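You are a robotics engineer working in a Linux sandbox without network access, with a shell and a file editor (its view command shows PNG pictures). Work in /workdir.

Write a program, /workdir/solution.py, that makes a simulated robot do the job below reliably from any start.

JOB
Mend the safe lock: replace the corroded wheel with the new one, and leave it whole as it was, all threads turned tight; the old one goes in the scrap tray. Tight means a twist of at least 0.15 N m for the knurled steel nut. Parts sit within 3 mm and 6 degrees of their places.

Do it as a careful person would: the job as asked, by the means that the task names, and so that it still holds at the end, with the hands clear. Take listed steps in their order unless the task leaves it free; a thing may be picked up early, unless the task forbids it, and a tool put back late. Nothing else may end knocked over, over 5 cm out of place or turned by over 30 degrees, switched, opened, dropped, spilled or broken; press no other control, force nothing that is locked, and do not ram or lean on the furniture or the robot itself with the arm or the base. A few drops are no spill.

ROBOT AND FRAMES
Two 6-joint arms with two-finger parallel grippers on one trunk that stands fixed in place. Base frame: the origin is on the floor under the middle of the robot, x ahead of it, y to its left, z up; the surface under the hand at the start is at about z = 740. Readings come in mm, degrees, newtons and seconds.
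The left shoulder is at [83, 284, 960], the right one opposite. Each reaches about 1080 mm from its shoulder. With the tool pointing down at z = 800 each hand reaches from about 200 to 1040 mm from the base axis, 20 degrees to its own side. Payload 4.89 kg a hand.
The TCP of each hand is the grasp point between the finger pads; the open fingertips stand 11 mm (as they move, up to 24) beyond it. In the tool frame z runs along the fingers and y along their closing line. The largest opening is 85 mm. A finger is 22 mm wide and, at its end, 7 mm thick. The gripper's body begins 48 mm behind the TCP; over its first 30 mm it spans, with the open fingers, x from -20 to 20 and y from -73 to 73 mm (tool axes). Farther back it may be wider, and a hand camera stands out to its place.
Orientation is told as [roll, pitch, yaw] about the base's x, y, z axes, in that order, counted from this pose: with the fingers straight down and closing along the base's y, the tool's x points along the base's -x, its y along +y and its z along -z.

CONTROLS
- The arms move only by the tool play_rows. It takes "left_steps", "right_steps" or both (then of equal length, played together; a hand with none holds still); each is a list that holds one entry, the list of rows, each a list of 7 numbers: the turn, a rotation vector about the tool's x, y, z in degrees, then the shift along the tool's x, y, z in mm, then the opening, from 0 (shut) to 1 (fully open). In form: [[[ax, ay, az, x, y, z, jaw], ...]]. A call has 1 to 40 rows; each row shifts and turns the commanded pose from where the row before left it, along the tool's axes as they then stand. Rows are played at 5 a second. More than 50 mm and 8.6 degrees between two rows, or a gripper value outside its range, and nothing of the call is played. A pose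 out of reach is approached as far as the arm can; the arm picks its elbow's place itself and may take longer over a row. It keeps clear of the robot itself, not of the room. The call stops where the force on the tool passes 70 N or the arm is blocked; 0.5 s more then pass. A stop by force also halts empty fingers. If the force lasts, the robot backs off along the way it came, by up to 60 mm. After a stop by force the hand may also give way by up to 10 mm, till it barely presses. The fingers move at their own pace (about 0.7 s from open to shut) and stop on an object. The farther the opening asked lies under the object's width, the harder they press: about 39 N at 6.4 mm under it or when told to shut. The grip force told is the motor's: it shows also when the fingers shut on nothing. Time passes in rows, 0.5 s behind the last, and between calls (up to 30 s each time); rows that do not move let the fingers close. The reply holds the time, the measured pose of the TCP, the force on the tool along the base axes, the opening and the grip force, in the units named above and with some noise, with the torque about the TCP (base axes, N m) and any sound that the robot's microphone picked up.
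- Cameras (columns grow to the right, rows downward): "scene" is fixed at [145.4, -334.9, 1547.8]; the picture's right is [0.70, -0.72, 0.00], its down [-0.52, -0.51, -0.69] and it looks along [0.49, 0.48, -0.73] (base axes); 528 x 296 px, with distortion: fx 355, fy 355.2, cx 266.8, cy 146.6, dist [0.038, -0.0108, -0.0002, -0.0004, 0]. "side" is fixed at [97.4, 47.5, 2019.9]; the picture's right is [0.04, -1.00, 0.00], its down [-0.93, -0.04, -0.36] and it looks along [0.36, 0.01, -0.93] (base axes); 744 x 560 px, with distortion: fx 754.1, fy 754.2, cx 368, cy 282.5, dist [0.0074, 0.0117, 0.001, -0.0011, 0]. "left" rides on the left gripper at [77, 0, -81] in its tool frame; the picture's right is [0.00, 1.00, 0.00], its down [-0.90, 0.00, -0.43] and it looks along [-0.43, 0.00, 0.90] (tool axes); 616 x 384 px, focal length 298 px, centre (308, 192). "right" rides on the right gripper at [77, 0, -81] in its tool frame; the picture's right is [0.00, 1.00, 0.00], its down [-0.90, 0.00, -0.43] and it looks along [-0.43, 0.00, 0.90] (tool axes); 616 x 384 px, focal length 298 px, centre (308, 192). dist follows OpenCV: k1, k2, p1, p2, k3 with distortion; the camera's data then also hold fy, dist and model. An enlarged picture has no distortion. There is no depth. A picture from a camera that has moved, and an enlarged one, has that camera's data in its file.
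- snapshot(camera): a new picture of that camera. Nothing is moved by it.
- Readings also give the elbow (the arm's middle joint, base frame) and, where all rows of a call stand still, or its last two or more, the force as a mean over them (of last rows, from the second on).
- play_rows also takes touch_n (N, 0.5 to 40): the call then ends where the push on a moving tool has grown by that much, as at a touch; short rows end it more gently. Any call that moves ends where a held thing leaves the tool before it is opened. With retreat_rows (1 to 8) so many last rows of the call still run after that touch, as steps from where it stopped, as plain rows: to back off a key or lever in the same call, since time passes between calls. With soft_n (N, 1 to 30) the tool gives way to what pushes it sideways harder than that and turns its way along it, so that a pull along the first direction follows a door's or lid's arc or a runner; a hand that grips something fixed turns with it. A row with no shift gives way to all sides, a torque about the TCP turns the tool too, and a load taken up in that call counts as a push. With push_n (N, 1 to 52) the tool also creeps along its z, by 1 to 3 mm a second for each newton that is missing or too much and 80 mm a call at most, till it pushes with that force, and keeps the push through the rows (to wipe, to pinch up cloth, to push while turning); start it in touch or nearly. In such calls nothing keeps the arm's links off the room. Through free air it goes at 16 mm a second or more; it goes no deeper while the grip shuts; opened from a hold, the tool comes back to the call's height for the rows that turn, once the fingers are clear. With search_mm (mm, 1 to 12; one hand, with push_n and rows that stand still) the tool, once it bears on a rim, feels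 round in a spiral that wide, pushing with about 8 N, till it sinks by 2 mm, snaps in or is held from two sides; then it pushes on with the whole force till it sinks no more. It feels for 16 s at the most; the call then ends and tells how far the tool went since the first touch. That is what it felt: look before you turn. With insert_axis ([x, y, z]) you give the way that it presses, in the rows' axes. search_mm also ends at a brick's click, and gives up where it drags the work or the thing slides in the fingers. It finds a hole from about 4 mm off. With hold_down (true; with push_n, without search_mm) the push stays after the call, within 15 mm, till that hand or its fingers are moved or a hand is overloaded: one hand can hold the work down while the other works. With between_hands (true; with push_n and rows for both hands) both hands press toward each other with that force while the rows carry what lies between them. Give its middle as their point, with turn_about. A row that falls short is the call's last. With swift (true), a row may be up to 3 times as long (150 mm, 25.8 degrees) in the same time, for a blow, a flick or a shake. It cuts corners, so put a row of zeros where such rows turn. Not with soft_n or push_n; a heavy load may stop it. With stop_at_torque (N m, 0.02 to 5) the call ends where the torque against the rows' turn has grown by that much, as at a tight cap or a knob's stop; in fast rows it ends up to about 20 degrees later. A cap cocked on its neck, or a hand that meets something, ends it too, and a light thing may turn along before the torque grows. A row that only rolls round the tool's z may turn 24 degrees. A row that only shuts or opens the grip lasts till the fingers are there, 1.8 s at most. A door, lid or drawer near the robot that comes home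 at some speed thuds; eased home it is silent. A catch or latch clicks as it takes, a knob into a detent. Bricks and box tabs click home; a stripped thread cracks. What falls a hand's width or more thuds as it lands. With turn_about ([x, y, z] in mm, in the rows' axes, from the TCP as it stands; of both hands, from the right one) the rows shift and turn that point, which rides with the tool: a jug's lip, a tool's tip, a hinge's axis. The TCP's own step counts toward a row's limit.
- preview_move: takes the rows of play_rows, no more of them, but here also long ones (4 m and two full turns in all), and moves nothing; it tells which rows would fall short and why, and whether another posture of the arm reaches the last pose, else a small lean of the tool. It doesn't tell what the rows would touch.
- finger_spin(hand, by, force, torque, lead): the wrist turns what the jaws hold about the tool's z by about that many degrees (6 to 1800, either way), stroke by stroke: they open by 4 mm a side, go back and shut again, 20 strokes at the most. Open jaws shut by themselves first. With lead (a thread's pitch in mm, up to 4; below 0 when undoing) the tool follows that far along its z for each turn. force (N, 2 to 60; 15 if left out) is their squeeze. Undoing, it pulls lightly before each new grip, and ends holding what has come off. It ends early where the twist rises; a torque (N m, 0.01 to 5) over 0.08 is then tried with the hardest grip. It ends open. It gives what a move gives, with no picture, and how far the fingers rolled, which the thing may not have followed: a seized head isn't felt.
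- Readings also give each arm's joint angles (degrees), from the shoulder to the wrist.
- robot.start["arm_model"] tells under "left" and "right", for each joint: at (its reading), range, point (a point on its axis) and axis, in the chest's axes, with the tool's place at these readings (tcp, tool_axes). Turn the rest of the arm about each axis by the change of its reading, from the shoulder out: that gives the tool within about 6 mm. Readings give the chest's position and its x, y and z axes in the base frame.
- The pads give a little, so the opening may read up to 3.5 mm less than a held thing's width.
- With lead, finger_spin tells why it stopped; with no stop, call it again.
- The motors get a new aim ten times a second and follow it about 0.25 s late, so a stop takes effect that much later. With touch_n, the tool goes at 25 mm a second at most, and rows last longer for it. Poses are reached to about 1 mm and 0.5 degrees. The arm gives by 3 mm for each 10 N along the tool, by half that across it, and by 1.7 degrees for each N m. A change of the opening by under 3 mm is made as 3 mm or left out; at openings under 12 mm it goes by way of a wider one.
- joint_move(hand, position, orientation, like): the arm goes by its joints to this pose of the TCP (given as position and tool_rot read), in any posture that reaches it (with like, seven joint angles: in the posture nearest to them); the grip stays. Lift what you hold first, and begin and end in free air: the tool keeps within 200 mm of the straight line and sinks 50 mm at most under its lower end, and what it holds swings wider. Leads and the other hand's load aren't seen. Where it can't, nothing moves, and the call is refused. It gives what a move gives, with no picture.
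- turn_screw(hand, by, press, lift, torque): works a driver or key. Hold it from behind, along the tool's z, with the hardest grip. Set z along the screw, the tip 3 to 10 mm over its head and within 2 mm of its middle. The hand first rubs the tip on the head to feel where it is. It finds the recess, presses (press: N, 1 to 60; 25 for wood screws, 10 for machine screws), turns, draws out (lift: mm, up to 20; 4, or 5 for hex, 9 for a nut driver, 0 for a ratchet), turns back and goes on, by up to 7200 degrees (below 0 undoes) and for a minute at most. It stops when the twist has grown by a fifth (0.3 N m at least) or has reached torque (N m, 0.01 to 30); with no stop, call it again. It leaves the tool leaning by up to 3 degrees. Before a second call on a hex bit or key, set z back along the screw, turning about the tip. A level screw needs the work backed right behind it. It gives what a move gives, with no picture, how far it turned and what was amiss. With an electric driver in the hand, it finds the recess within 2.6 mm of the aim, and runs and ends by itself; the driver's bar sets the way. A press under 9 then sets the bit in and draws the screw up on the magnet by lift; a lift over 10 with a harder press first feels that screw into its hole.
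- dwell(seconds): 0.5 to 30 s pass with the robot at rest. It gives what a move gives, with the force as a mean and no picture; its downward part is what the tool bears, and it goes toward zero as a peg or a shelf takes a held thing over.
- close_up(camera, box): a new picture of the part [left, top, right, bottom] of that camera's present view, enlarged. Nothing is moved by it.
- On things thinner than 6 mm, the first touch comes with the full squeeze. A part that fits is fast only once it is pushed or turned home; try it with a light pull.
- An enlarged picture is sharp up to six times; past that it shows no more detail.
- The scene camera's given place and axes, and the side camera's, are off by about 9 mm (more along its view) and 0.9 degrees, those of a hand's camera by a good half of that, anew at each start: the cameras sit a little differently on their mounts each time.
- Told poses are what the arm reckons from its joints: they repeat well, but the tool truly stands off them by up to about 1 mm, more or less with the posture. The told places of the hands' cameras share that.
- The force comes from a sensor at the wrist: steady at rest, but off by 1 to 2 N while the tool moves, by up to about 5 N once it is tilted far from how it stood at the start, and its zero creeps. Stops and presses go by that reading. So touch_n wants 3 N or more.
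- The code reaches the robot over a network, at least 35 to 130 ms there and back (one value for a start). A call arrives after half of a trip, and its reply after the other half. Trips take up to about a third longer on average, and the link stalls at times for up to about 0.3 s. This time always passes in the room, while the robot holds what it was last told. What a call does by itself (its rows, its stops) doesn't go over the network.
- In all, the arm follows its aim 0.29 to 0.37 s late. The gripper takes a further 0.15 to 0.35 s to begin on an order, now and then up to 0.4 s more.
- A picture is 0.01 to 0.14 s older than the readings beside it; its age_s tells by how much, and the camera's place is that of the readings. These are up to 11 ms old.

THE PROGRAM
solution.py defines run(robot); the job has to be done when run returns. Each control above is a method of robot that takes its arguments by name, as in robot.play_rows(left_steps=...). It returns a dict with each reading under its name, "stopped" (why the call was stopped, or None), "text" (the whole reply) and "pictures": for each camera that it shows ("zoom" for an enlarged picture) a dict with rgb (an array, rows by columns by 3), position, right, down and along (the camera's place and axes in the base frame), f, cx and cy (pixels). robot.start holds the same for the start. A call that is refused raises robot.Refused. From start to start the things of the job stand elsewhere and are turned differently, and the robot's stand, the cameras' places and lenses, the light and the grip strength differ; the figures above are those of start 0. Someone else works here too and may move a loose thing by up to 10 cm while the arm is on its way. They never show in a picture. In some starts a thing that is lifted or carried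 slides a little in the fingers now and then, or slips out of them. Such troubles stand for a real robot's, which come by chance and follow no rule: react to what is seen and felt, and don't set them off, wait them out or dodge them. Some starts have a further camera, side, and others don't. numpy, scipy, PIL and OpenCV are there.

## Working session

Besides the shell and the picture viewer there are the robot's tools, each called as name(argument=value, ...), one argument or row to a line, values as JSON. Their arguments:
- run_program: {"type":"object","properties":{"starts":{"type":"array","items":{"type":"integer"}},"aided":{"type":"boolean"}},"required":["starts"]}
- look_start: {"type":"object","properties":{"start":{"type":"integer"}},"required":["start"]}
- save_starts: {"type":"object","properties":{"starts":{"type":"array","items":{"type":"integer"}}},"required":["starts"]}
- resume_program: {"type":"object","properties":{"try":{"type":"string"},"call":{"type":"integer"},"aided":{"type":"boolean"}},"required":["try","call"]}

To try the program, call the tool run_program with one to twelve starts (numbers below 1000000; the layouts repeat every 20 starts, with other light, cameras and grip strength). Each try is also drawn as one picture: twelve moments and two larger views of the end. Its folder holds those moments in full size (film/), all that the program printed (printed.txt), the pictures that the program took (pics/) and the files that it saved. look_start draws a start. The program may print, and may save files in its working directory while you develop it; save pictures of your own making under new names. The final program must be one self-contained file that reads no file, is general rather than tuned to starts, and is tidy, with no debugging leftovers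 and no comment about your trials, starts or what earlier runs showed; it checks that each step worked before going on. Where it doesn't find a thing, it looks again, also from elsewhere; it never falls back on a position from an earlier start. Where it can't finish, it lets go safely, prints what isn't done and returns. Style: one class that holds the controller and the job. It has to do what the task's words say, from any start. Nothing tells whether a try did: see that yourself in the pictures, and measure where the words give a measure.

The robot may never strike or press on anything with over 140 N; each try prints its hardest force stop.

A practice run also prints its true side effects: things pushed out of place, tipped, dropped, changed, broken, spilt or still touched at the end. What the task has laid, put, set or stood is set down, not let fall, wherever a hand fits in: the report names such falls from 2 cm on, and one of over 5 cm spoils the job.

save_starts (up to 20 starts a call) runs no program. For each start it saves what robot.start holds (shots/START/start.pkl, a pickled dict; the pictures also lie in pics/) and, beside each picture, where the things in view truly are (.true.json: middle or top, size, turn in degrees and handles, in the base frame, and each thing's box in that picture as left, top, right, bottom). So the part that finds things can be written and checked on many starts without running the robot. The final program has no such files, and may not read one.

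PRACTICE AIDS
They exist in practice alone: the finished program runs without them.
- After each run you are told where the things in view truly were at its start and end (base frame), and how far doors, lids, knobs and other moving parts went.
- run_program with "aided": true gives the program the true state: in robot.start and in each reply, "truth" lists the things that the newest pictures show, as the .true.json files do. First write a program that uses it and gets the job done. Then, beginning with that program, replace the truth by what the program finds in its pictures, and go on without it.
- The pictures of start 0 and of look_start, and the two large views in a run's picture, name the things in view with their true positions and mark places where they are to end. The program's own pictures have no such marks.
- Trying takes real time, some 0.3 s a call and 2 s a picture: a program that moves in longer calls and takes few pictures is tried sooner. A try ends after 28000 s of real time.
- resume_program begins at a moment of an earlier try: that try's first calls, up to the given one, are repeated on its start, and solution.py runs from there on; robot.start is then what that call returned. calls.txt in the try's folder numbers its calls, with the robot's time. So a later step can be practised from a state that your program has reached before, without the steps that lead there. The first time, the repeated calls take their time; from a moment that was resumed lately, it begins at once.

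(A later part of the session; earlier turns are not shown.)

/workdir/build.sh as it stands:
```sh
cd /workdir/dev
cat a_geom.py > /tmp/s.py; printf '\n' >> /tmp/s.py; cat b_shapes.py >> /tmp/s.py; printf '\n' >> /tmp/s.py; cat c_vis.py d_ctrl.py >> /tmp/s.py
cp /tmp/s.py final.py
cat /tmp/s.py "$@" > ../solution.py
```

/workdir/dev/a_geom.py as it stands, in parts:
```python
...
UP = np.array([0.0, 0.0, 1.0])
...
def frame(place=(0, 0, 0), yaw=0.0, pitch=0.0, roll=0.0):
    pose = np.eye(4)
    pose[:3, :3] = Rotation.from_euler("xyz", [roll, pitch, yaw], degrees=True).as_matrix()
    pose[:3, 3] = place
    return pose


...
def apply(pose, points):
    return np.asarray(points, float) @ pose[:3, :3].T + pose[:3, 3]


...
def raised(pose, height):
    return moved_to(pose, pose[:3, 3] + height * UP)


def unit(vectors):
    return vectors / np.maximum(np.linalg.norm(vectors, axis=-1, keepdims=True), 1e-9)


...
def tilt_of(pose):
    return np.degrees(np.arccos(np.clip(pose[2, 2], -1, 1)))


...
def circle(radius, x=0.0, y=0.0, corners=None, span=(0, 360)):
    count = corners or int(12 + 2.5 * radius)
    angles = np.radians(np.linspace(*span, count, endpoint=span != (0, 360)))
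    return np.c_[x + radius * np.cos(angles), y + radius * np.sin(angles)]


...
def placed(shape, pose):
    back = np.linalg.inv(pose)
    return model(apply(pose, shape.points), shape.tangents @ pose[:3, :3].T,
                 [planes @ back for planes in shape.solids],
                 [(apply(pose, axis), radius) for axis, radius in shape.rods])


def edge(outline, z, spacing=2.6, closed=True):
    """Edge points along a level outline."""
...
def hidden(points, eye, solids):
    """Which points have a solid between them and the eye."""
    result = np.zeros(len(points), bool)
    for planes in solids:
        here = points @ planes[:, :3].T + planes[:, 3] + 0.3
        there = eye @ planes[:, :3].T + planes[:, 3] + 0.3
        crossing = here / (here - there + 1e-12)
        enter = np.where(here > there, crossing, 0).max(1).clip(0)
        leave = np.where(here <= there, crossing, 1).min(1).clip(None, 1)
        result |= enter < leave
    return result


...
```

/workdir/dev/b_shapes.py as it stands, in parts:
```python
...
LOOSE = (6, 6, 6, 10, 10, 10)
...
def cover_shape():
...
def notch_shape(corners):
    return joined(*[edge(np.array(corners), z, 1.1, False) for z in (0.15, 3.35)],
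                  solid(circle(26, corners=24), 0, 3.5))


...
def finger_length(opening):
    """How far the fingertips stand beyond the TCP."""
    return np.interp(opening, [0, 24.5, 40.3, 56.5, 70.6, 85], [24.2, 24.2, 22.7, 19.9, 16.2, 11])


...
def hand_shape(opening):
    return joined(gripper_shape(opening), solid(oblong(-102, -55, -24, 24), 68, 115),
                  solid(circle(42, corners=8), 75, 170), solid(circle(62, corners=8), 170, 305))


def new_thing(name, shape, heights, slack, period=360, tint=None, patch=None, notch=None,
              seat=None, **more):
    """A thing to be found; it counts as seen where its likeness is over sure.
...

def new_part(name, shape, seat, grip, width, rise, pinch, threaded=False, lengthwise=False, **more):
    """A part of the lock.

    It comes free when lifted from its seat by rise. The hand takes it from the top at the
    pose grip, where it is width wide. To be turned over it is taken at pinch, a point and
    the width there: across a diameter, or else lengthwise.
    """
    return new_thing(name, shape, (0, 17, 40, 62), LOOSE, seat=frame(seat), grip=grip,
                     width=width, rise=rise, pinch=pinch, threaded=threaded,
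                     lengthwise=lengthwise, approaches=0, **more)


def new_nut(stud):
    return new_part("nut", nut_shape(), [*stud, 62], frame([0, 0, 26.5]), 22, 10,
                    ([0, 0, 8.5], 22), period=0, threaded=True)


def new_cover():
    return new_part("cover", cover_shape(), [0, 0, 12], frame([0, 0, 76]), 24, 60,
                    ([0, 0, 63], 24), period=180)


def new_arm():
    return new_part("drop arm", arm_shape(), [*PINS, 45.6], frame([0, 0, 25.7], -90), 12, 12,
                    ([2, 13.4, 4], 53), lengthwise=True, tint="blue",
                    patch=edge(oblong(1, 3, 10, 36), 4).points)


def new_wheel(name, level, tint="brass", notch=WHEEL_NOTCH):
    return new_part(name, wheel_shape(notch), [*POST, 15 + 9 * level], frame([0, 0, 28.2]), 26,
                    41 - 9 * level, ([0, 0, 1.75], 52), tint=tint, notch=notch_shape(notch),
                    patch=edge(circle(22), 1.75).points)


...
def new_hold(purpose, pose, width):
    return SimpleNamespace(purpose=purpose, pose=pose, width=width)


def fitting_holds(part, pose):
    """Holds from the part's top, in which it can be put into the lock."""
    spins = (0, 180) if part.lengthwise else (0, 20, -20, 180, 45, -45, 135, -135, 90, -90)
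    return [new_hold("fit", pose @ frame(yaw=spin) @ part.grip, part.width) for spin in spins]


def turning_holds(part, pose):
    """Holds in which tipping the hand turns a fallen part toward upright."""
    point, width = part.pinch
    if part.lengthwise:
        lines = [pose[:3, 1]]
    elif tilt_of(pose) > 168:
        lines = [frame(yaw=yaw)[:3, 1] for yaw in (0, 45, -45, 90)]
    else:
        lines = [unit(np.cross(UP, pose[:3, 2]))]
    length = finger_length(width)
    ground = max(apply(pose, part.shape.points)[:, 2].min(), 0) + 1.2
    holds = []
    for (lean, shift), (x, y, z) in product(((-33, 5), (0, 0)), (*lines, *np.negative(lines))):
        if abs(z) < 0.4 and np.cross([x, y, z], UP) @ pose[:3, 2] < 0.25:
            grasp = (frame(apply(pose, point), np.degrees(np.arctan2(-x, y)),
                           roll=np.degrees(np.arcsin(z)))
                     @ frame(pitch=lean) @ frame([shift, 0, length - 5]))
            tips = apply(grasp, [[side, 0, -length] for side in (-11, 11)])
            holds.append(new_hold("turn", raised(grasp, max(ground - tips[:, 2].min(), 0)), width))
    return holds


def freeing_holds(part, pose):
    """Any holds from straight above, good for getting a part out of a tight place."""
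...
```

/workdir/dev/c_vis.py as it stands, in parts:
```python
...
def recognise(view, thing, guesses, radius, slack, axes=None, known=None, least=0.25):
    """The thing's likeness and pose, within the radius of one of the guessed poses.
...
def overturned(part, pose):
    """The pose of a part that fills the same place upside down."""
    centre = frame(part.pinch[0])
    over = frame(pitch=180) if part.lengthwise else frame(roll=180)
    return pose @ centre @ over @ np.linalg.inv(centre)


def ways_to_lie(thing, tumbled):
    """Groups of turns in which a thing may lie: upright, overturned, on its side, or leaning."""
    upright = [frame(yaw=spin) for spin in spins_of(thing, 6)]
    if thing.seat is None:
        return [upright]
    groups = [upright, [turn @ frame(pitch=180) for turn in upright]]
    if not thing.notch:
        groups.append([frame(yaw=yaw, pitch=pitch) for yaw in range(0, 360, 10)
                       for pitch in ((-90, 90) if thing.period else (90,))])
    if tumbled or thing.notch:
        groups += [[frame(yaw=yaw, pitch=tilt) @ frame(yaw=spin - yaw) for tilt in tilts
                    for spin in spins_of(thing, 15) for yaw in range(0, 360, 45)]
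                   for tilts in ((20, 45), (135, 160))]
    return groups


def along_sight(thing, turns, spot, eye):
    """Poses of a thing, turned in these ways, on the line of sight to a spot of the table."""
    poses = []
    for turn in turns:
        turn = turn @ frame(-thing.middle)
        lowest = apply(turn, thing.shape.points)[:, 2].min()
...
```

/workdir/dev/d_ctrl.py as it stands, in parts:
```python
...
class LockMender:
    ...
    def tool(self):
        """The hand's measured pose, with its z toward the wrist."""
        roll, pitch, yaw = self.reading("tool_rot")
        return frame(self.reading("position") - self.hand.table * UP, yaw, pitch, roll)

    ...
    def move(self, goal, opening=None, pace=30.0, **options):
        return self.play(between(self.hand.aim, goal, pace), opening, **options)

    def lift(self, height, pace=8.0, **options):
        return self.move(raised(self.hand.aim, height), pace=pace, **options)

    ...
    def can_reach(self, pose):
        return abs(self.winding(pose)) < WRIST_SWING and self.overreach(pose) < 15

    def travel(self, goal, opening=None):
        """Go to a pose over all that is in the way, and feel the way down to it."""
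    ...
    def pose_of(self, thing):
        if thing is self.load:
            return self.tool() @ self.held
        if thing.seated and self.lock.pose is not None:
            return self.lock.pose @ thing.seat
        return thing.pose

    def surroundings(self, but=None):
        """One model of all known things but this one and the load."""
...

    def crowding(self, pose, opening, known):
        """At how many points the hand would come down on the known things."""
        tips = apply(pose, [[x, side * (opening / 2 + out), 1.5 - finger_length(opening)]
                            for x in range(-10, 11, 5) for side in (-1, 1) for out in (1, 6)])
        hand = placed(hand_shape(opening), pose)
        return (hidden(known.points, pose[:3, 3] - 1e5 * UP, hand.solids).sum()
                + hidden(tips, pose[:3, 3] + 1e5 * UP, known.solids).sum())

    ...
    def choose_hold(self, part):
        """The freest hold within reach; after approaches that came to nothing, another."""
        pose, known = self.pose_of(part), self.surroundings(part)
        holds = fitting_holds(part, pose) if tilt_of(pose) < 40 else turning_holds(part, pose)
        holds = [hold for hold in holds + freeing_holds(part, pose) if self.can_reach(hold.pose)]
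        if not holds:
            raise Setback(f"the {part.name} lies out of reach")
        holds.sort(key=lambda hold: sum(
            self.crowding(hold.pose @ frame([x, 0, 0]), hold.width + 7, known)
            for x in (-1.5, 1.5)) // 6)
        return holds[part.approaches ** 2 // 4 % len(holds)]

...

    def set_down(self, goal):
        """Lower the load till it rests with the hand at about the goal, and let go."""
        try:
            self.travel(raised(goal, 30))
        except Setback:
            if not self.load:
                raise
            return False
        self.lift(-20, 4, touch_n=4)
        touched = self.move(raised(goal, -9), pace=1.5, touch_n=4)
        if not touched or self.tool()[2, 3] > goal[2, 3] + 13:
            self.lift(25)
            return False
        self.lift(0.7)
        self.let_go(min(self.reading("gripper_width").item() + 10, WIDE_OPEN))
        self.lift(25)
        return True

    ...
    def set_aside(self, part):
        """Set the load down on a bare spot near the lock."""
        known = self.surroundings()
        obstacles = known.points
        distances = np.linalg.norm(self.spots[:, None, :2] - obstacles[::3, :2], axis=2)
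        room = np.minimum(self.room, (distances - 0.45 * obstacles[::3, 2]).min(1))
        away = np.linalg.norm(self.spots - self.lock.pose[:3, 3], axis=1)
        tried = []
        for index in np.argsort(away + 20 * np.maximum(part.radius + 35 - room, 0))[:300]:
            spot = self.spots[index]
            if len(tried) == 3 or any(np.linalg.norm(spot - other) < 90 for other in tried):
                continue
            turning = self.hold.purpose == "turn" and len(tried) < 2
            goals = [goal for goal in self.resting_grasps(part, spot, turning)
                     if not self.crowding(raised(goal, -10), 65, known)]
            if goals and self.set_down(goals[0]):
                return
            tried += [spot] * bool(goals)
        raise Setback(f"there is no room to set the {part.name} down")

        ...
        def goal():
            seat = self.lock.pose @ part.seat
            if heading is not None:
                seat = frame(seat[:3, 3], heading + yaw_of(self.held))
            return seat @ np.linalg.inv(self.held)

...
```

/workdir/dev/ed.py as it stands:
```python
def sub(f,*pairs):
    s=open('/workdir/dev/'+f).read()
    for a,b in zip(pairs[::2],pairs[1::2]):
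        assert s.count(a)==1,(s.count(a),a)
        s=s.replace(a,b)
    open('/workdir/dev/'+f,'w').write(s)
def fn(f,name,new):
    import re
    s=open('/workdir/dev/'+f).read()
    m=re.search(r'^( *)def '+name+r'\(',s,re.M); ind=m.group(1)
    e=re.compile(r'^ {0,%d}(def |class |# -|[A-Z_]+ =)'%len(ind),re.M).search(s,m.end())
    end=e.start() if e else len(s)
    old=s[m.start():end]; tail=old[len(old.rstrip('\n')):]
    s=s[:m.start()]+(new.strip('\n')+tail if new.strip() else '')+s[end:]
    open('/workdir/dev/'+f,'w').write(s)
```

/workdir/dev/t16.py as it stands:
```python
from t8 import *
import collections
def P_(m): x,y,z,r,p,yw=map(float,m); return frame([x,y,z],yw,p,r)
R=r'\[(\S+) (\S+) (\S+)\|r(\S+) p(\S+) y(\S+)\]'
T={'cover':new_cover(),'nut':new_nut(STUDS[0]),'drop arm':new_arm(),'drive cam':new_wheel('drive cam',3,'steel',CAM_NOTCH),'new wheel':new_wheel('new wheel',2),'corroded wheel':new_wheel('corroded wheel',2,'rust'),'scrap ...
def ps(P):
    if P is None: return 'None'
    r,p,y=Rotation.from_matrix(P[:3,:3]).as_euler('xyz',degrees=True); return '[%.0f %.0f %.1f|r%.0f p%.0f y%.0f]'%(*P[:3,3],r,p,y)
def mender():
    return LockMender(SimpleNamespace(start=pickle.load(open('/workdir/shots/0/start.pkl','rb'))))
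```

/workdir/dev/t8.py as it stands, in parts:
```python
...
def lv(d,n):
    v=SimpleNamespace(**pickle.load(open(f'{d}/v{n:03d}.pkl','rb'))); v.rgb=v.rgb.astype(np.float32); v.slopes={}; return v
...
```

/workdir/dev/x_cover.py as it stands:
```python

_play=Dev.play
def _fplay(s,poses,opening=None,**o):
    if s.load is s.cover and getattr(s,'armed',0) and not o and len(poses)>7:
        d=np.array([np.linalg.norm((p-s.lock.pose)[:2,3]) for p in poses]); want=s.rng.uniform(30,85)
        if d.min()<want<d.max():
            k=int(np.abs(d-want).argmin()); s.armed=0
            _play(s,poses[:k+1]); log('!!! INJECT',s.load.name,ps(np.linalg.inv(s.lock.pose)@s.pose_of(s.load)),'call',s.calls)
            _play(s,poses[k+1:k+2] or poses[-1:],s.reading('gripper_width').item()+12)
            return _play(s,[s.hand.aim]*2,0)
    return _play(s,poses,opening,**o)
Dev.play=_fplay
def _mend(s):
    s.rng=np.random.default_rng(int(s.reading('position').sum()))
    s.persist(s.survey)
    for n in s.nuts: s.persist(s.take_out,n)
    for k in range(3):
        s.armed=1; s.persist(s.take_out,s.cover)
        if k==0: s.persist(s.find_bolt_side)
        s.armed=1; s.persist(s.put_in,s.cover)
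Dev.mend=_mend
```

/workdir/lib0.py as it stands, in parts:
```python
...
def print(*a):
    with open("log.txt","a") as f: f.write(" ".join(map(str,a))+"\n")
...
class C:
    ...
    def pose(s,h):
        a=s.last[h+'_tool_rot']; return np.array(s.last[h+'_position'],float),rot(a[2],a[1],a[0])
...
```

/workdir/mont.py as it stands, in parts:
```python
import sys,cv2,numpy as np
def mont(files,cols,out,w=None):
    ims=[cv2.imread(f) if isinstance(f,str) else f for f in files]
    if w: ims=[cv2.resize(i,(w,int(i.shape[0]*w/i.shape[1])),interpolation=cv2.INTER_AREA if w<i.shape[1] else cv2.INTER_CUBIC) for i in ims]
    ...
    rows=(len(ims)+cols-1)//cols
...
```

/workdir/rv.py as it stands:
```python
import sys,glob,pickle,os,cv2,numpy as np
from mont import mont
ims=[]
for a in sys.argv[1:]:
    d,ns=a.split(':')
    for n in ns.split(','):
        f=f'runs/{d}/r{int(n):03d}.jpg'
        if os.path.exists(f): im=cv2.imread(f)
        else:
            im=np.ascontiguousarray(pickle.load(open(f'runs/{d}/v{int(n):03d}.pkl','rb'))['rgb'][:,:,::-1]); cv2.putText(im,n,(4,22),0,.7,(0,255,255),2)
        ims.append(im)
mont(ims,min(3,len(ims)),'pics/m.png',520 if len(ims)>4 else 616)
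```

```bash
cd /workdir/dev && python - <<'E'
from ed import *
fn('b_shapes.py','new_part','''
def new_part(name, shape, seat, grip, width, rise, pinches, threaded=False, lengthwise=False,
             **more):
    """A part of the lock.

    It comes free when lifted from its seat by rise. The hand takes it from the top at the
    pose grip, where it is width wide. To be turned over it is taken at one of the pinches:
    a point, the width there, and the line on which the fingers close, or None for any diameter.
    """
    return new_thing(name, shape, (0, 17, 40, 62), LOOSE, seat=frame(seat), grip=grip,
                     width=width, rise=rise, pinches=pinches, threaded=threaded,
                     lengthwise=lengthwise, approaches=0, **more)
''')
sub('b_shapes.py',
 '([0, 0, 8.5], 22), period=0','[([0, 0, 8.5], 22, None)], period=0',
 '''    return new_part("cover", cover_shape(), [0, 0, 12], frame([0, 0, 76]), 24, 60,
                    ([0, 0, 63], 24), period=180)''',
 '''    walls = [([0, y, 21], 76, [1, 0, 0]) for y in (0, 35, -35)]
    return new_part("cover", cover_shape(), [0, 0, 12], frame([0, 0, 76]), 24, 60,
                    [*walls, ([0, 0, 66.5], 24, None)], period=180)''',
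 '([2, 13.4, 4], 53), lengthwise','[([2, 13.4, 4], 53, [0, 1, 0])], lengthwise',
 '''41 - 9 * level, ([0, 0, 1.75], 52), tint=tint, notch=notch_shape(notch),
                    patch=edge(circle(22), 1.75).points)''',
 '''41 - 9 * level, [([0, 0, 1.75], 52, None)], tint=tint,
                    notch=notch_shape(notch), patch=edge(circle(22), 1.75).points)''')
fn('b_shapes.py','turning_holds','''
def closing_lines(pose, line):
    """Nearly level lines about which the hand can tip a part that lies so toward upright."""
    if line:
        lines = [pose[:3, :3] @ line]
    elif tilt_of(pose) > 168:
        lines = [frame(yaw=yaw)[:3, 1] for yaw in (0, 45, -45, 90)]
    else:
        lines = [unit(np.cross(UP, pose[:3, 2]))]
    return [line for line in (*lines, *np.negative(lines))
            if abs(line[2]) < 0.55 and np.cross(line, UP) @ pose[:3, 2] < 0.25]


def turning_holds(part, pose):
    """Holds in which tipping the hand turns a fallen part toward upright."""
    ground = max(apply(pose, part.shape.points)[:, 2].min(), 0) + 1.2
    holds = []
    for (lean, shift), (point, width, line) in product(((-33, 5), (0, 0)), part.pinches):
        length = finger_length(width)
        for x, y, z in closing_lines(pose, line):
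            grasp = (frame(apply(pose, point), np.degrees(np.arctan2(-x, y)),
                           roll=np.degrees(np.arcsin(z)))
                     @ frame(pitch=lean) @ frame([shift, 0, length - 5]))
            tips = apply(grasp, [[side, 0, -length] for side in (-11, 11)])
            holds.append(new_hold("turn", raised(grasp, max(ground - tips[:, 2].min(), 0)), width))
    return holds
''')
s=open('b_shapes.py').read()
s+='''

def crowding(pose, opening, known, way=UP):
    """At how many points the hand would meet the known things, coming to a pose from this way."""
    tips = apply(pose, [[x, side * (opening / 2 + out), 1.5 - finger_length(opening)]
                        for x in range(-10, 11, 5) for side in (-1, 1) for out in (1, 6)])
    hand = placed(hand_shape(opening), pose)
    return (hidden(known.points, pose[:3, 3] - 1e5 * way, hand.solids).sum()
            + hidden(tips, pose[:3, 3] + 1e5 * way, known.solids).sum())


def possible_holds(part, pose):
    """All holds that the part itself does not stand in the way of; the most useful first."""
    holds = fitting_holds(part, pose) if tilt_of(pose) < 40 else turning_holds(part, pose)
    itself = placed(part.shape, pose)
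    return [hold for hold in holds + freeing_holds(part, pose)
            if not crowding(hold.pose, hold.width + 9, itself, hold.pose[:3, 2])]
'''
open('b_shapes.py','w').write(s)
fn('d_ctrl.py','crowding','')
s=open('d_ctrl.py').read().replace('self.crowding(','crowding('); open('d_ctrl.py','w').write(s)
sub('d_ctrl.py','''        pose, known = self.pose_of(part), self.surroundings(part)
        holds = fitting_holds(part, pose) if tilt_of(pose) < 40 else turning_holds(part, pose)
        holds = [hold for hold in holds + freeing_holds(part, pose) if self.can_reach(hold.pose)]
''','''        pose, known = self.pose_of(part), self.surroundings(part)
        holds = [hold for hold in possible_holds(part, pose) if self.can_reach(hold.pose)]
''','''        holds.sort(key=lambda hold: sum(
            crowding(hold.pose @ frame([x, 0, 0]), hold.width + 7, known)
            for x in (-1.5, 1.5)) // 6)
''','''        holds.sort(key=lambda hold: sum(
            crowding(hold.pose @ frame([x, 0, 0]), hold.width + 7, known)
            for x in (-1.5, 1.5)) // 6)
''','''    def set_down(self, goal):
        """Lower the load till it rests with the hand at about the goal, and let go."""
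        try:
            self.travel(raised(goal, 30))
''','''    def set_down(self, goal, doubt=13.0):
        """Lower the load till it rests with the hand within doubt of the goal, and let go."""
        try:
            self.travel(raised(goal, doubt + 17))
''','''        self.lift(-20, 4, touch_n=4)
        touched = self.move(raised(goal, -9), pace=1.5, touch_n=4)
        if not touched or self.tool()[2, 3] > goal[2, 3] + 13:
''','''        self.lift(-doubt - 7, 4, touch_n=4)
        touched = self.move(raised(goal, 4 - doubt), pace=1.5, touch_n=4)
        if not touched or self.tool()[2, 3] > goal[2, 3] + doubt:
''','''            if goals and self.set_down(goals[0]):''','''            if goals and self.set_down(goals[0], 13 if len(tried) < 2 else 45):''')
sub('c_vis.py','centre = frame(part.pinch[0])','centre = frame(part.pinches[0][0])')
fn('c_vis.py','ways_to_lie','''
def ways_to_lie(thing, tumbled):
    """Groups of turns in which a thing may lie: upright, overturned, on its side, or leaning."""
    def tipped(tilt, spins):
        return [frame(yaw=yaw, pitch=tilt) @ frame(yaw=spin)
                for yaw in range(0, 360, 10) for spin in spins]

    upright = [frame(yaw=spin) for spin in spins_of(thing, 6)]
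    if thing.seat is None:
        return [upright]
    groups = [upright, [turn @ frame(pitch=180) for turn in upright]]
    if thing.period == 180:  # a box always rests on one of its edges
        return groups + [tipped(tilt, (0, 90)) for tilt in (25, 45, 62, 90, 155)]
    if not thing.notch:
        groups.append(tipped(90, (0, 180) if thing.period else (0,)))
    if tumbled or thing.notch:
        groups += [[frame(yaw=yaw, pitch=tilt) @ frame(yaw=spin - yaw) for tilt in tilts
                    for spin in spins_of(thing, 15) for yaw in range(0, 360, 45)]
                   for tilts in ((20, 45), (135, 160))]
    return groups
''')
E
cd .. && sh build.sh e_dev.py x_cover.py && cd dev && cat > t17.py <<'E'
from t16 import *
import time
def rest(t,turn): return raised(turn,-apply(turn,t.shape.points)[:,2].min())
for name,t in T.items():
    if t.seat is None or name in('new wheel','corroded wheel'): continue
    for r,p in ((0,0),(0,20),(20,0),(0,55),(55,0),(0,90),(90,0),(0,152),(161,0),(0,180)):
        P=rest(t,frame(yaw=17,pitch=p,roll=r))
        a=(fitting_holds(t,P) if tilt_of(P)<40 else turning_holds(t,P))+freeing_holds(t,P); t0=time.time(); b=possible_holds(t,P)
        f=lambda hs:' '.join('%s:%d'%kv for kv in collections.Counter(h.purpose+('%d/%.0f'%(h.width,tilt_of(h.pose)) if h.purpose=='turn' else '') for h in hs).items())
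        print(name,r,p,'|',f(a),'->',f(b),'| free w',sorted({int(h.width) for h in b if h.purpose=='free'})[:3],'%.1fs'%(time.time()-t0))
E
python t17.py
```

```text
cover 0 0 | fit:10 free:82 -> fit:8 free:82 | free w [20, 21, 23] 0.1s
cover 0 20 | fit:10 free:68 -> fit:8 free:66 | free w [23, 45, 46] 0.1s
cover 20 0 | fit:10 free:72 -> fit:10 free:70 | free w [23, 51, 53] 0.1s
cover 0 55 | turn24/33:1 turn24/0:1 free:78 -> turn24/33:1 free:8 | free w [60] 0.1s
cover 55 0 | turn76/33:3 turn24/33:1 turn76/0:3 turn24/0:1 free:80 -> turn76/33:2 turn76/0:1 free:8 | free w [15, 52, 75] 0.1s
cover 0 90 | turn24/33:1 turn24/0:1 free:54 -> free:40 | free w [52, 55, 66] 0.1s
cover 90 0 | turn76/33:3 turn24/33:1 turn76/0:3 turn24/0:1 free:56 -> turn76/33:1 turn24/33:1 turn76/0:2 turn24/0:1 free:39 | free w [50, 51, 58] 0.1s
cover 0 152 | turn76/42:6 turn24/33:1 turn76/28:6 turn24/0:1 free:70 -> turn76/42:5 turn76/28:6 | free w [] 0.1s
cover 161 0 | turn76/33:3 turn24/33:1 turn76/0:3 turn24/0:1 free:58 -> turn76/0:3 free:2 | free w [72] 0.1s
cover 0 180 | turn76/33:6 turn24/33:8 turn76/0:6 turn24/0:8 -> turn76/33:6 turn76/0:6 | free w [] 0.1s
nut 0 0 | fit:10 free:54 -> fit:6 free:54 | free w [21] 0.1s
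nut 0 20 | fit:10 free:54 -> fit:7 free:54 | free w [21, 22, 23] 0.1s
nut 20 0 | fit:10 free:54 -> fit:9 free:54 | free w [21, 22, 23] 0.1s
nut 0 55 | turn22/33:1 turn22/0:1 free:54 -> turn22/33:1 free:54 | free w [16, 18, 19] 0.1s
nut 55 0 | turn22/33:1 turn22/0:1 free:54 -> turn22/0:1 free:54 | free w [16, 17, 19] 0.1s
nut 0 90 | turn22/33:1 turn22/0:1 free:54 -> turn22/33:1 free:52 | free w [14, 15, 16] 0.1s
nut 90 0 | turn22/33:1 turn22/0:1 free:54 -> turn22/0:1 free:54 | free w [13, 15, 16] 0.1s
nut 0 152 | turn22/33:1 turn22/0:1 free:54 -> turn22/33:1 free:54 | free w [21, 22, 23] 0.1s
nut 161 0 | turn22/33:1 turn22/0:1 free:54 -> turn22/33:1 turn22/0:1 free:54 | free w [21, 22, 23] 0.1s
nut 0 180 | turn22/33:8 turn22/0:8 free:54 -> turn22/33:8 turn22/0:8 free:54 | free w [21] 0.1s
drop arm 0 0 | fit:2 free:86 -> fit:2 free:84 | free w [13, 14, 15] 0.1s
drop arm 0 20 | fit:2 free:86 -> fit:2 free:86 | free w [15, 16, 17] 0.1s
drop arm 20 0 | fit:2 free:86 -> fit:2 free:84 | free w [13, 14, 15] 0.1s
drop arm 0 55 | turn53/33:1 turn53/0:1 free:86 -> turn53/33:1 turn53/0:1 free:86 | free w [14, 15, 17] 0.1s
drop arm 55 0 | free:84 -> free:83 | free w [8, 10, 11] 0.1s
drop arm 0 90 | turn53/33:1 turn53/0:1 free:86 -> turn53/33:1 turn53/0:1 free:86 | free w [9, 10, 12] 0.1s
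drop arm 90 0 | free:54 -> free:54 | free w [7, 8, 10] 0.1s
drop arm 0 152 | turn53/33:1 turn53/0:1 free:86 -> turn53/33:1 turn53/0:1 free:86 | free w [16, 17, 18] 0.1s
drop arm 161 0 | turn53/38:2 turn53/19:2 free:86 -> turn53/38:2 turn53/19:2 free:86 | free w [14, 15, 16] 0.1s
drop arm 0 180 | turn53/33:2 turn53/0:2 free:86 -> turn53/33:2 turn53/0:2 free:86 | free w [14, 15, 16] 0.1s
drive cam 0 0 | fit:10 free:90 -> fit:10 free:90 | free w [47, 50, 51] 0.1s
drive cam 0 20 | fit:10 free:90 -> fit:8 free:90 | free w [37, 39, 41] 0.1s
drive cam 20 0 | fit:10 free:90 -> fit:9 free:90 | free w [37, 38, 39] 0.1s
drive cam 0 55 | turn52/33:1 turn52/0:1 free:90 -> turn52/33:1 turn52/0:1 free:90 | free w [17, 19, 20] 0.1s
drive cam 55 0 | turn52/33:1 turn52/0:1 free:90 -> turn52/33:1 turn52/0:1 free:86 | free w [17, 18, 19] 0.1s
drive cam 0 90 | turn52/33:1 turn52/0:1 free:82 -> turn52/33:1 turn52/0:1 free:82 | free w [5, 6, 9] 0.1s
drive cam 90 0 | turn52/33:1 turn52/0:1 free:80 -> turn52/33:1 turn52/0:1 free:78 | free w [8, 9, 11] 0.1s
drive cam 0 152 | turn52/33:1 turn52/0:1 free:90 -> turn52/0:1 free:86 | free w [25, 26, 27] 0.1s
drive cam 161 0 | turn52/33:1 turn52/0:1 free:90 -> turn52/33:1 turn52/0:1 free:88 | free w [30, 33, 34] 0.1s
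drive cam 0 180 | turn52/33:8 turn52/0:8 free:90 -> turn52/33:8 turn52/0:8 free:90 | free w [48, 49, 50] 0.1s
```

```bash
cd /workdir/dev && python - <<'E'
from ed import *
sub('a_geom.py','''        there = eye @ planes[:, :3].T + planes[:, 3] + 0.3
        crossing = here / (here - there + 1e-12)
        enter = np.where(here > there, crossing, 0).max(1).clip(0)
        leave = np.where(here <= there, crossing, 1).min(1).clip(None, 1)
''','''        change = (points - eye) @ planes[:, :3].T + 1e-9
        enter = np.where(change > 0, here / change, 0).max(1).clip(0)
        leave = np.where(change < 0, here / change, 1).min(1).clip(None, 1)
''')
E
cd .. && sh build.sh e_dev.py x_cover.py && cd dev && python t17.py | grep -v "drop arm" | cut -c1-170
```

```text
cover 0 0 | fit:10 free:82 -> fit:10 free:82 | free w [20, 21, 23] 0.1s
cover 0 20 | fit:10 free:68 -> fit:10 free:66 | free w [23, 45, 46] 0.1s
cover 20 0 | fit:10 free:72 -> fit:10 free:70 | free w [23, 51, 53] 0.1s
cover 0 55 | turn24/33:1 turn24/0:1 free:78 -> turn24/33:1 turn24/0:1 free:8 | free w [60] 0.1s
cover 55 0 | turn76/33:3 turn24/33:1 turn76/0:3 turn24/0:1 free:80 -> turn76/33:2 turn24/33:1 turn76/0:1 turn24/0:1 free:8 | free w [15, 52, 75] 0.1s
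cover 0 90 | turn24/33:1 turn24/0:1 free:54 -> turn24/33:1 turn24/0:1 free:40 | free w [52, 55, 66] 0.1s
cover 90 0 | turn76/33:3 turn24/33:1 turn76/0:3 turn24/0:1 free:56 -> turn76/33:1 turn24/33:1 turn76/0:2 turn24/0:1 free:42 | free w [50, 51, 58] 0.1s
cover 0 152 | turn76/42:6 turn24/33:1 turn76/28:6 turn24/0:1 free:70 -> turn76/42:6 turn76/28:6 | free w [] 0.1s
cover 161 0 | turn76/33:3 turn24/33:1 turn76/0:3 turn24/0:1 free:58 -> turn76/33:1 turn76/0:3 free:2 | free w [72] 0.1s
cover 0 180 | turn76/33:6 turn24/33:8 turn76/0:6 turn24/0:8 -> turn76/33:6 turn76/0:6 | free w [] 0.0s
nut 0 0 | fit:10 free:54 -> fit:10 free:54 | free w [21] 0.1s
nut 0 20 | fit:10 free:54 -> fit:10 free:54 | free w [21, 22, 23] 0.1s
nut 20 0 | fit:10 free:54 -> fit:10 free:54 | free w [21, 22, 23] 0.1s
nut 0 55 | turn22/33:1 turn22/0:1 free:54 -> turn22/33:1 turn22/0:1 free:54 | free w [16, 18, 19] 0.1s
nut 55 0 | turn22/33:1 turn22/0:1 free:54 -> turn22/33:1 turn22/0:1 free:54 | free w [16, 17, 19] 0.1s
nut 0 90 | turn22/33:1 turn22/0:1 free:54 -> turn22/33:1 turn22/0:1 free:54 | free w [14, 15, 16] 0.1s
nut 90 0 | turn22/33:1 turn22/0:1 free:54 -> turn22/33:1 turn22/0:1 free:54 | free w [13, 15, 16] 0.1s
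nut 0 152 | turn22/33:1 turn22/0:1 free:54 -> turn22/33:1 turn22/0:1 free:54 | free w [21, 22, 23] 0.1s
nut 161 0 | turn22/33:1 turn22/0:1 free:54 -> turn22/33:1 turn22/0:1 free:54 | free w [21, 22, 23] 0.1s
nut 0 180 | turn22/33:8 turn22/0:8 free:54 -> turn22/33:8 turn22/0:8 free:54 | free w [21] 0.1s
drive cam 0 0 | fit:10 free:90 -> fit:10 free:90 | free w [47, 50, 51] 0.1s
drive cam 0 20 | fit:10 free:90 -> fit:10 free:90 | free w [37, 39, 41] 0.1s
drive cam 20 0 | fit:10 free:90 -> fit:10 free:90 | free w [37, 38, 39] 0.1s
drive cam 0 55 | turn52/33:1 turn52/0:1 free:90 -> turn52/33:1 turn52/0:1 free:90 | free w [17, 19, 20] 0.1s
drive cam 55 0 | turn52/33:1 turn52/0:1 free:90 -> turn52/33:1 turn52/0:1 free:86 | free w [17, 18, 19] 0.1s
drive cam 0 90 | turn52/33:1 turn52/0:1 free:82 -> turn52/33:1 turn52/0:1 free:82 | free w [5, 6, 9] 0.1s
drive cam 90 0 | turn52/33:1 turn52/0:1 free:80 -> turn52/33:1 turn52/0:1 free:78 | free w [8, 9, 11] 0.1s
drive cam 0 152 | turn52/33:1 turn52/0:1 free:90 -> turn52/33:1 turn52/0:1 free:86 | free w [25, 26, 27] 0.1s
drive cam 161 0 | turn52/33:1 turn52/0:1 free:90 -> turn52/33:1 turn52/0:1 free:88 | free w [30, 33, 34] 0.1s
drive cam 0 180 | turn52/33:8 turn52/0:8 free:90 -> turn52/33:8 turn52/0:8 free:90 | free w [48, 49, 50] 0.1s
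```

```bash
cd /workdir && grep -n "rec #1[01][0-9] cover\|cross cover\|SEARCH" runs/024_start2/log.txt | sed -n 1,40p | cut -c1-150; python rv.py 024_start2:104,107,108,109
```

```text
2:SEARCH lock [620.   0.   0.]
39:SEARCH new wheel [685.5  70.3   0. ]
55:SEARCH scrap tray [685.5  70.3   0. ]
247:    SEARCH cover [570.7  46.2  99.7]
259:     cross cover [578.7 28.8 -0.7|r0.1 p-0.0 y26.5] err [ 0.7  0.7 -0.7] true tilt 0 yaw 27.0
347:     SEARCH cover [656.9  64.1 110.8]
373:     cross cover err [-19.8  -5.7 -14.6] true tilt 48 yaw 19.0
384:     cross cover err [-20.   -4.7 -14.5] true tilt 48 yaw 19.0
392:     cross cover err [-19.3  -7.3 -12.2] true tilt 48 yaw 19.0
411:     cross cover err [266.8 112.3  54.7] true tilt 48 yaw 19.0
432:     cross cover err [ 28.9 179.8  42.7] true tilt 48 yaw 19.0
446:     cross cover err [ 37.1 175.6   7.8] true tilt 48 yaw 19.0
456:     cross cover err [ 28.7 181.3  40.9] true tilt 48 yaw 19.0
497:     cross cover err [ 28.3 179.8  42.6] true tilt 48 yaw 19.0
528:     cross cover err [49.5 -6.7 28.8] true tilt 48 yaw 19.0
538:     cross cover [646.0 57.0 27.0|r0.3 p-47.2 y18.5] err [ 0.8  0.3 -1.3] true tilt 48 yaw 19.0
609:      rec #100 cover 0.79 [684.9 71.4 12.3|r0.5 p0.1 y0.4] n=9 0.5s
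610:      rec #101 cover 0.81 [685.2 70.8 12.6|r0.0 p0.1 y0.3] n=9 0.5s
611:      rec #100 cover 0.79 [684.9 71.2 12.2|r0.1 p0.1 y0.3] n=1 0.2s
612:      rec #101 cover 0.81 [685.2 70.8 12.6|r0.0 p0.1 y0.3] n=1 0.2s
613:      rec #100 cover 0.30 [674.6 69.6 138.5|r-180.0 p0.1 y0.3] n=1 0.2s
614:      rec #101 cover 0.30 [674.7 71.8 138.5|r-180.0 p0.1 y0.3] n=1 0.2s
628:      rec #103 cover 0.78 [685.1 70.8 76.8|r0.3 p0.1 y0.3] n=10 0.2s
653:      rec #106 cover 0.22 [621.7 50.4 90.6|r-0.2 p-2.3 y13.3] n=9 0.5s
654:      rec #107 cover 0.15 [632.7 55.5 85.4|r0.0 p2.5 y11.3] n=9 0.5s
655:      rec #106 cover 0.19 [621.1 53.5 90.7|r-0.2 p-2.3 y13.4] n=1 0.2s
656:      rec #107 cover 0.16 [611.3 52.8 90.8|r-0.2 p-2.3 y13.3] n=1 0.2s
657:      rec #106 cover 0.32 [614.3 60.0 216.5|r179.8 p-2.3 y13.3] n=1 0.2s
658:      rec #107 cover 0.16 [601.8 60.6 216.5|r179.8 p-2.3 y13.3] n=1 0.2s
660:    SEARCH cover [627.6  58.2 110.9]
662:      rec #109 cover 0.32 [768.1 -0.8 66.1|r-2.0 p-1.5 y2.3] n=120 0.8s
663:      rec #109 cover 0.38 [811.6 0.7 63.1|r-177.9 p-0.4 y-178.4] n=120 0.8s
664:      rec #109 cover 0.38 [817.4 0.1 37.1|r22.5 p-86.4 y158.4] n=288 1.5s
665:      rec #110 cover 0.24 [604.1 35.0 18.9|r-6.8 p-0.8 y16.5] n=120 0.7s
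666:      rec #110 cover 0.33 [626.2 47.3 83.5|r-178.8 p-2.4 y-166.6] n=120 0.7s
667:      rec #110 cover 0.39 [592.5 37.6 35.8|r-38.2 p89.0 y-24.6] n=288 1.3s
668:      rec #111 cover 0.19 [632.2 61.1 61.8|r-0.8 p-7.5 y105.0] n=120 0.7s
669:      rec #111 cover 0.28 [653.7 68.0 95.0|r179.8 p-4.0 y-179.7] n=120 0.7s
670:      rec #111 cover 0.22 [622.9 98.4 82.9|r12.9 p86.2 y115.4] n=288 1.3s
671:      rec #112 cover 0.36 [621.7 46.9 54.8|r3.7 p-8.4 y13.8] n=120 0.7s
```

View /workdir/pics/m.png

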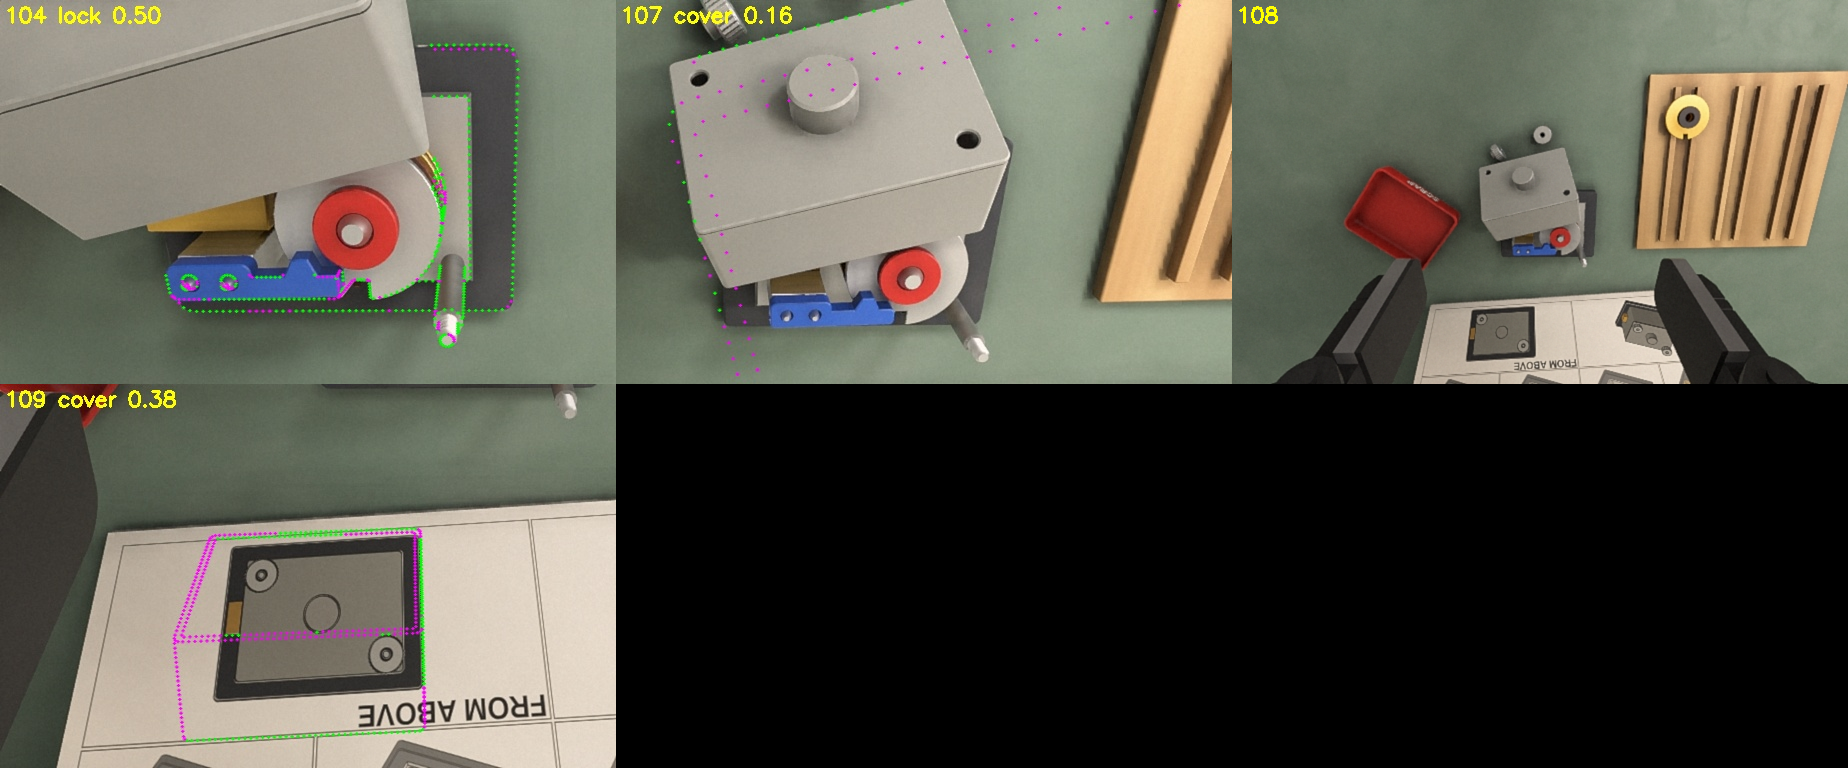

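```bash
cd /workdir/dev && cat > t18.py <<'E'
from t16 import *
import time
t=T['cover']
for d,ns in (('024_start2',(110,111,112,113)),('024_start6',range(46,51)),('024_start3',range(30,35))):
    for n in ns:
        v=lv('/workdir/runs/'+d,n)
        if v.focal<305: continue
        eye=v.pose[:3,3]; ray=v.pose[:3,:3]@np.r_[(np.array([308,192])-v.centre)/v.focal,1]; spot=eye-ray*eye[2]/ray[2]
        tr=[x for x in v.truth if 'cover' in x['name']]
        t0=time.time()
        fs=[recognise(v,t,along_sight(t,turns,spot,eye),45,t.slack) for turns in ways_to_lie(t,False)]
        s,P=max(fs,key=lambda f:f[0])
        print(d,n,np.round(spot[:2]),' '.join('%.2f/%.0f'%(s,tilt_of(P)) for s,P in fs),np.round(apply(P,t.middle)),[(x['centre'],x['tilt']) for x in tr],'%.0fs'%(time.time()-t0))
E
python t18.py
```

```text
024_start2 110 [618.  57.] 0.35/4 0.36/172 0.38/16 0.79/51 0.79/51 0.44/87 0.35/153 [624.  46.  51.] [([625.0, 45.0, 790.0], 51)] 6s
024_start2 111 [632. 107.] 0.14/5 0.33/173 0.27/20 0.78/51 0.46/53 0.25/87 0.34/155 [624.  46.  51.] [([625.0, 45.0, 790.0], 51)] 6s
024_start2 112 [579.  46.] 0.34/4 0.27/169 0.39/16 0.79/51 0.34/67 0.51/82 0.37/157 [624.  46.  51.] [([625.0, 45.0, 790.0], 51)] 6s
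024_start2 113 [610.  56.] 0.34/7 0.32/177 0.35/42 0.67/51 0.67/51 0.37/93 0.51/132 [624.  45.  51.] [([625.0, 45.0, 790.0], 51)] 6s
024_start6 47 [ 900. -124.] 0.39/12 0.46/175 0.43/32 0.65/47 0.67/58 0.40/88 0.55/150 [841. -60.  95.] [([674.0, 1.0, 790.0], 57)] 7s
024_start6 48 [ 901. -124.] 0.28/1 0.35/169 0.36/20 0.29/43 0.58/62 0.38/90 0.39/161 [ 886. -103.   61.] [([674.0, 1.0, 790.0], 57)] 6s
024_start6 49 [705.  -3.] 0.32/11 0.36/169 0.34/30 0.76/57 0.76/57 0.50/91 0.45/153 [674.   1.  52.] [([674.0, 1.0, 790.0], 57)] 6s
024_start6 50 [752.   0.] 0.27/3 0.35/163 0.32/21 0.32/43 0.36/62 0.25/84 0.43/152 [737.  16.  32.] [([674.0, 1.0, 790.0], 57)] 6s
024_start3 31 [504. -44.] 0.37/12 0.54/172 0.52/31 0.37/49 0.30/55 0.69/94 0.82/152 [501. -47.  34.] [([501.0, -47.0, 774.0], 152)] 6s
024_start3 32 [518. -40.] 0.28/6 0.32/174 0.50/31 0.31/48 0.29/66 0.50/92 0.80/152 [501. -47.  35.] [([501.0, -47.0, 774.0], 152)] 6s
024_start3 33 [612. -55.] 0.33/5 0.24/175 0.27/24 0.28/51 0.23/64 0.25/85 0.27/160 [605. -35.  31.] [([501.0, -47.0, 774.0], 152)] 6s
024_start3 34 [686. -55.] 0.36/3 0.46/179 0.32/24 0.20/45 0.26/66 0.32/86 0.49/157 [702. -32.  60.] [([501.0, -47.0, 774.0], 152)] 6s
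```

```bash
cd /workdir && find runs -name "*.pkl" -delete; du -sh runs; sh build.sh e_dev.py x_cover.py; python -c "import solution"
```

```text
235M	runs
```

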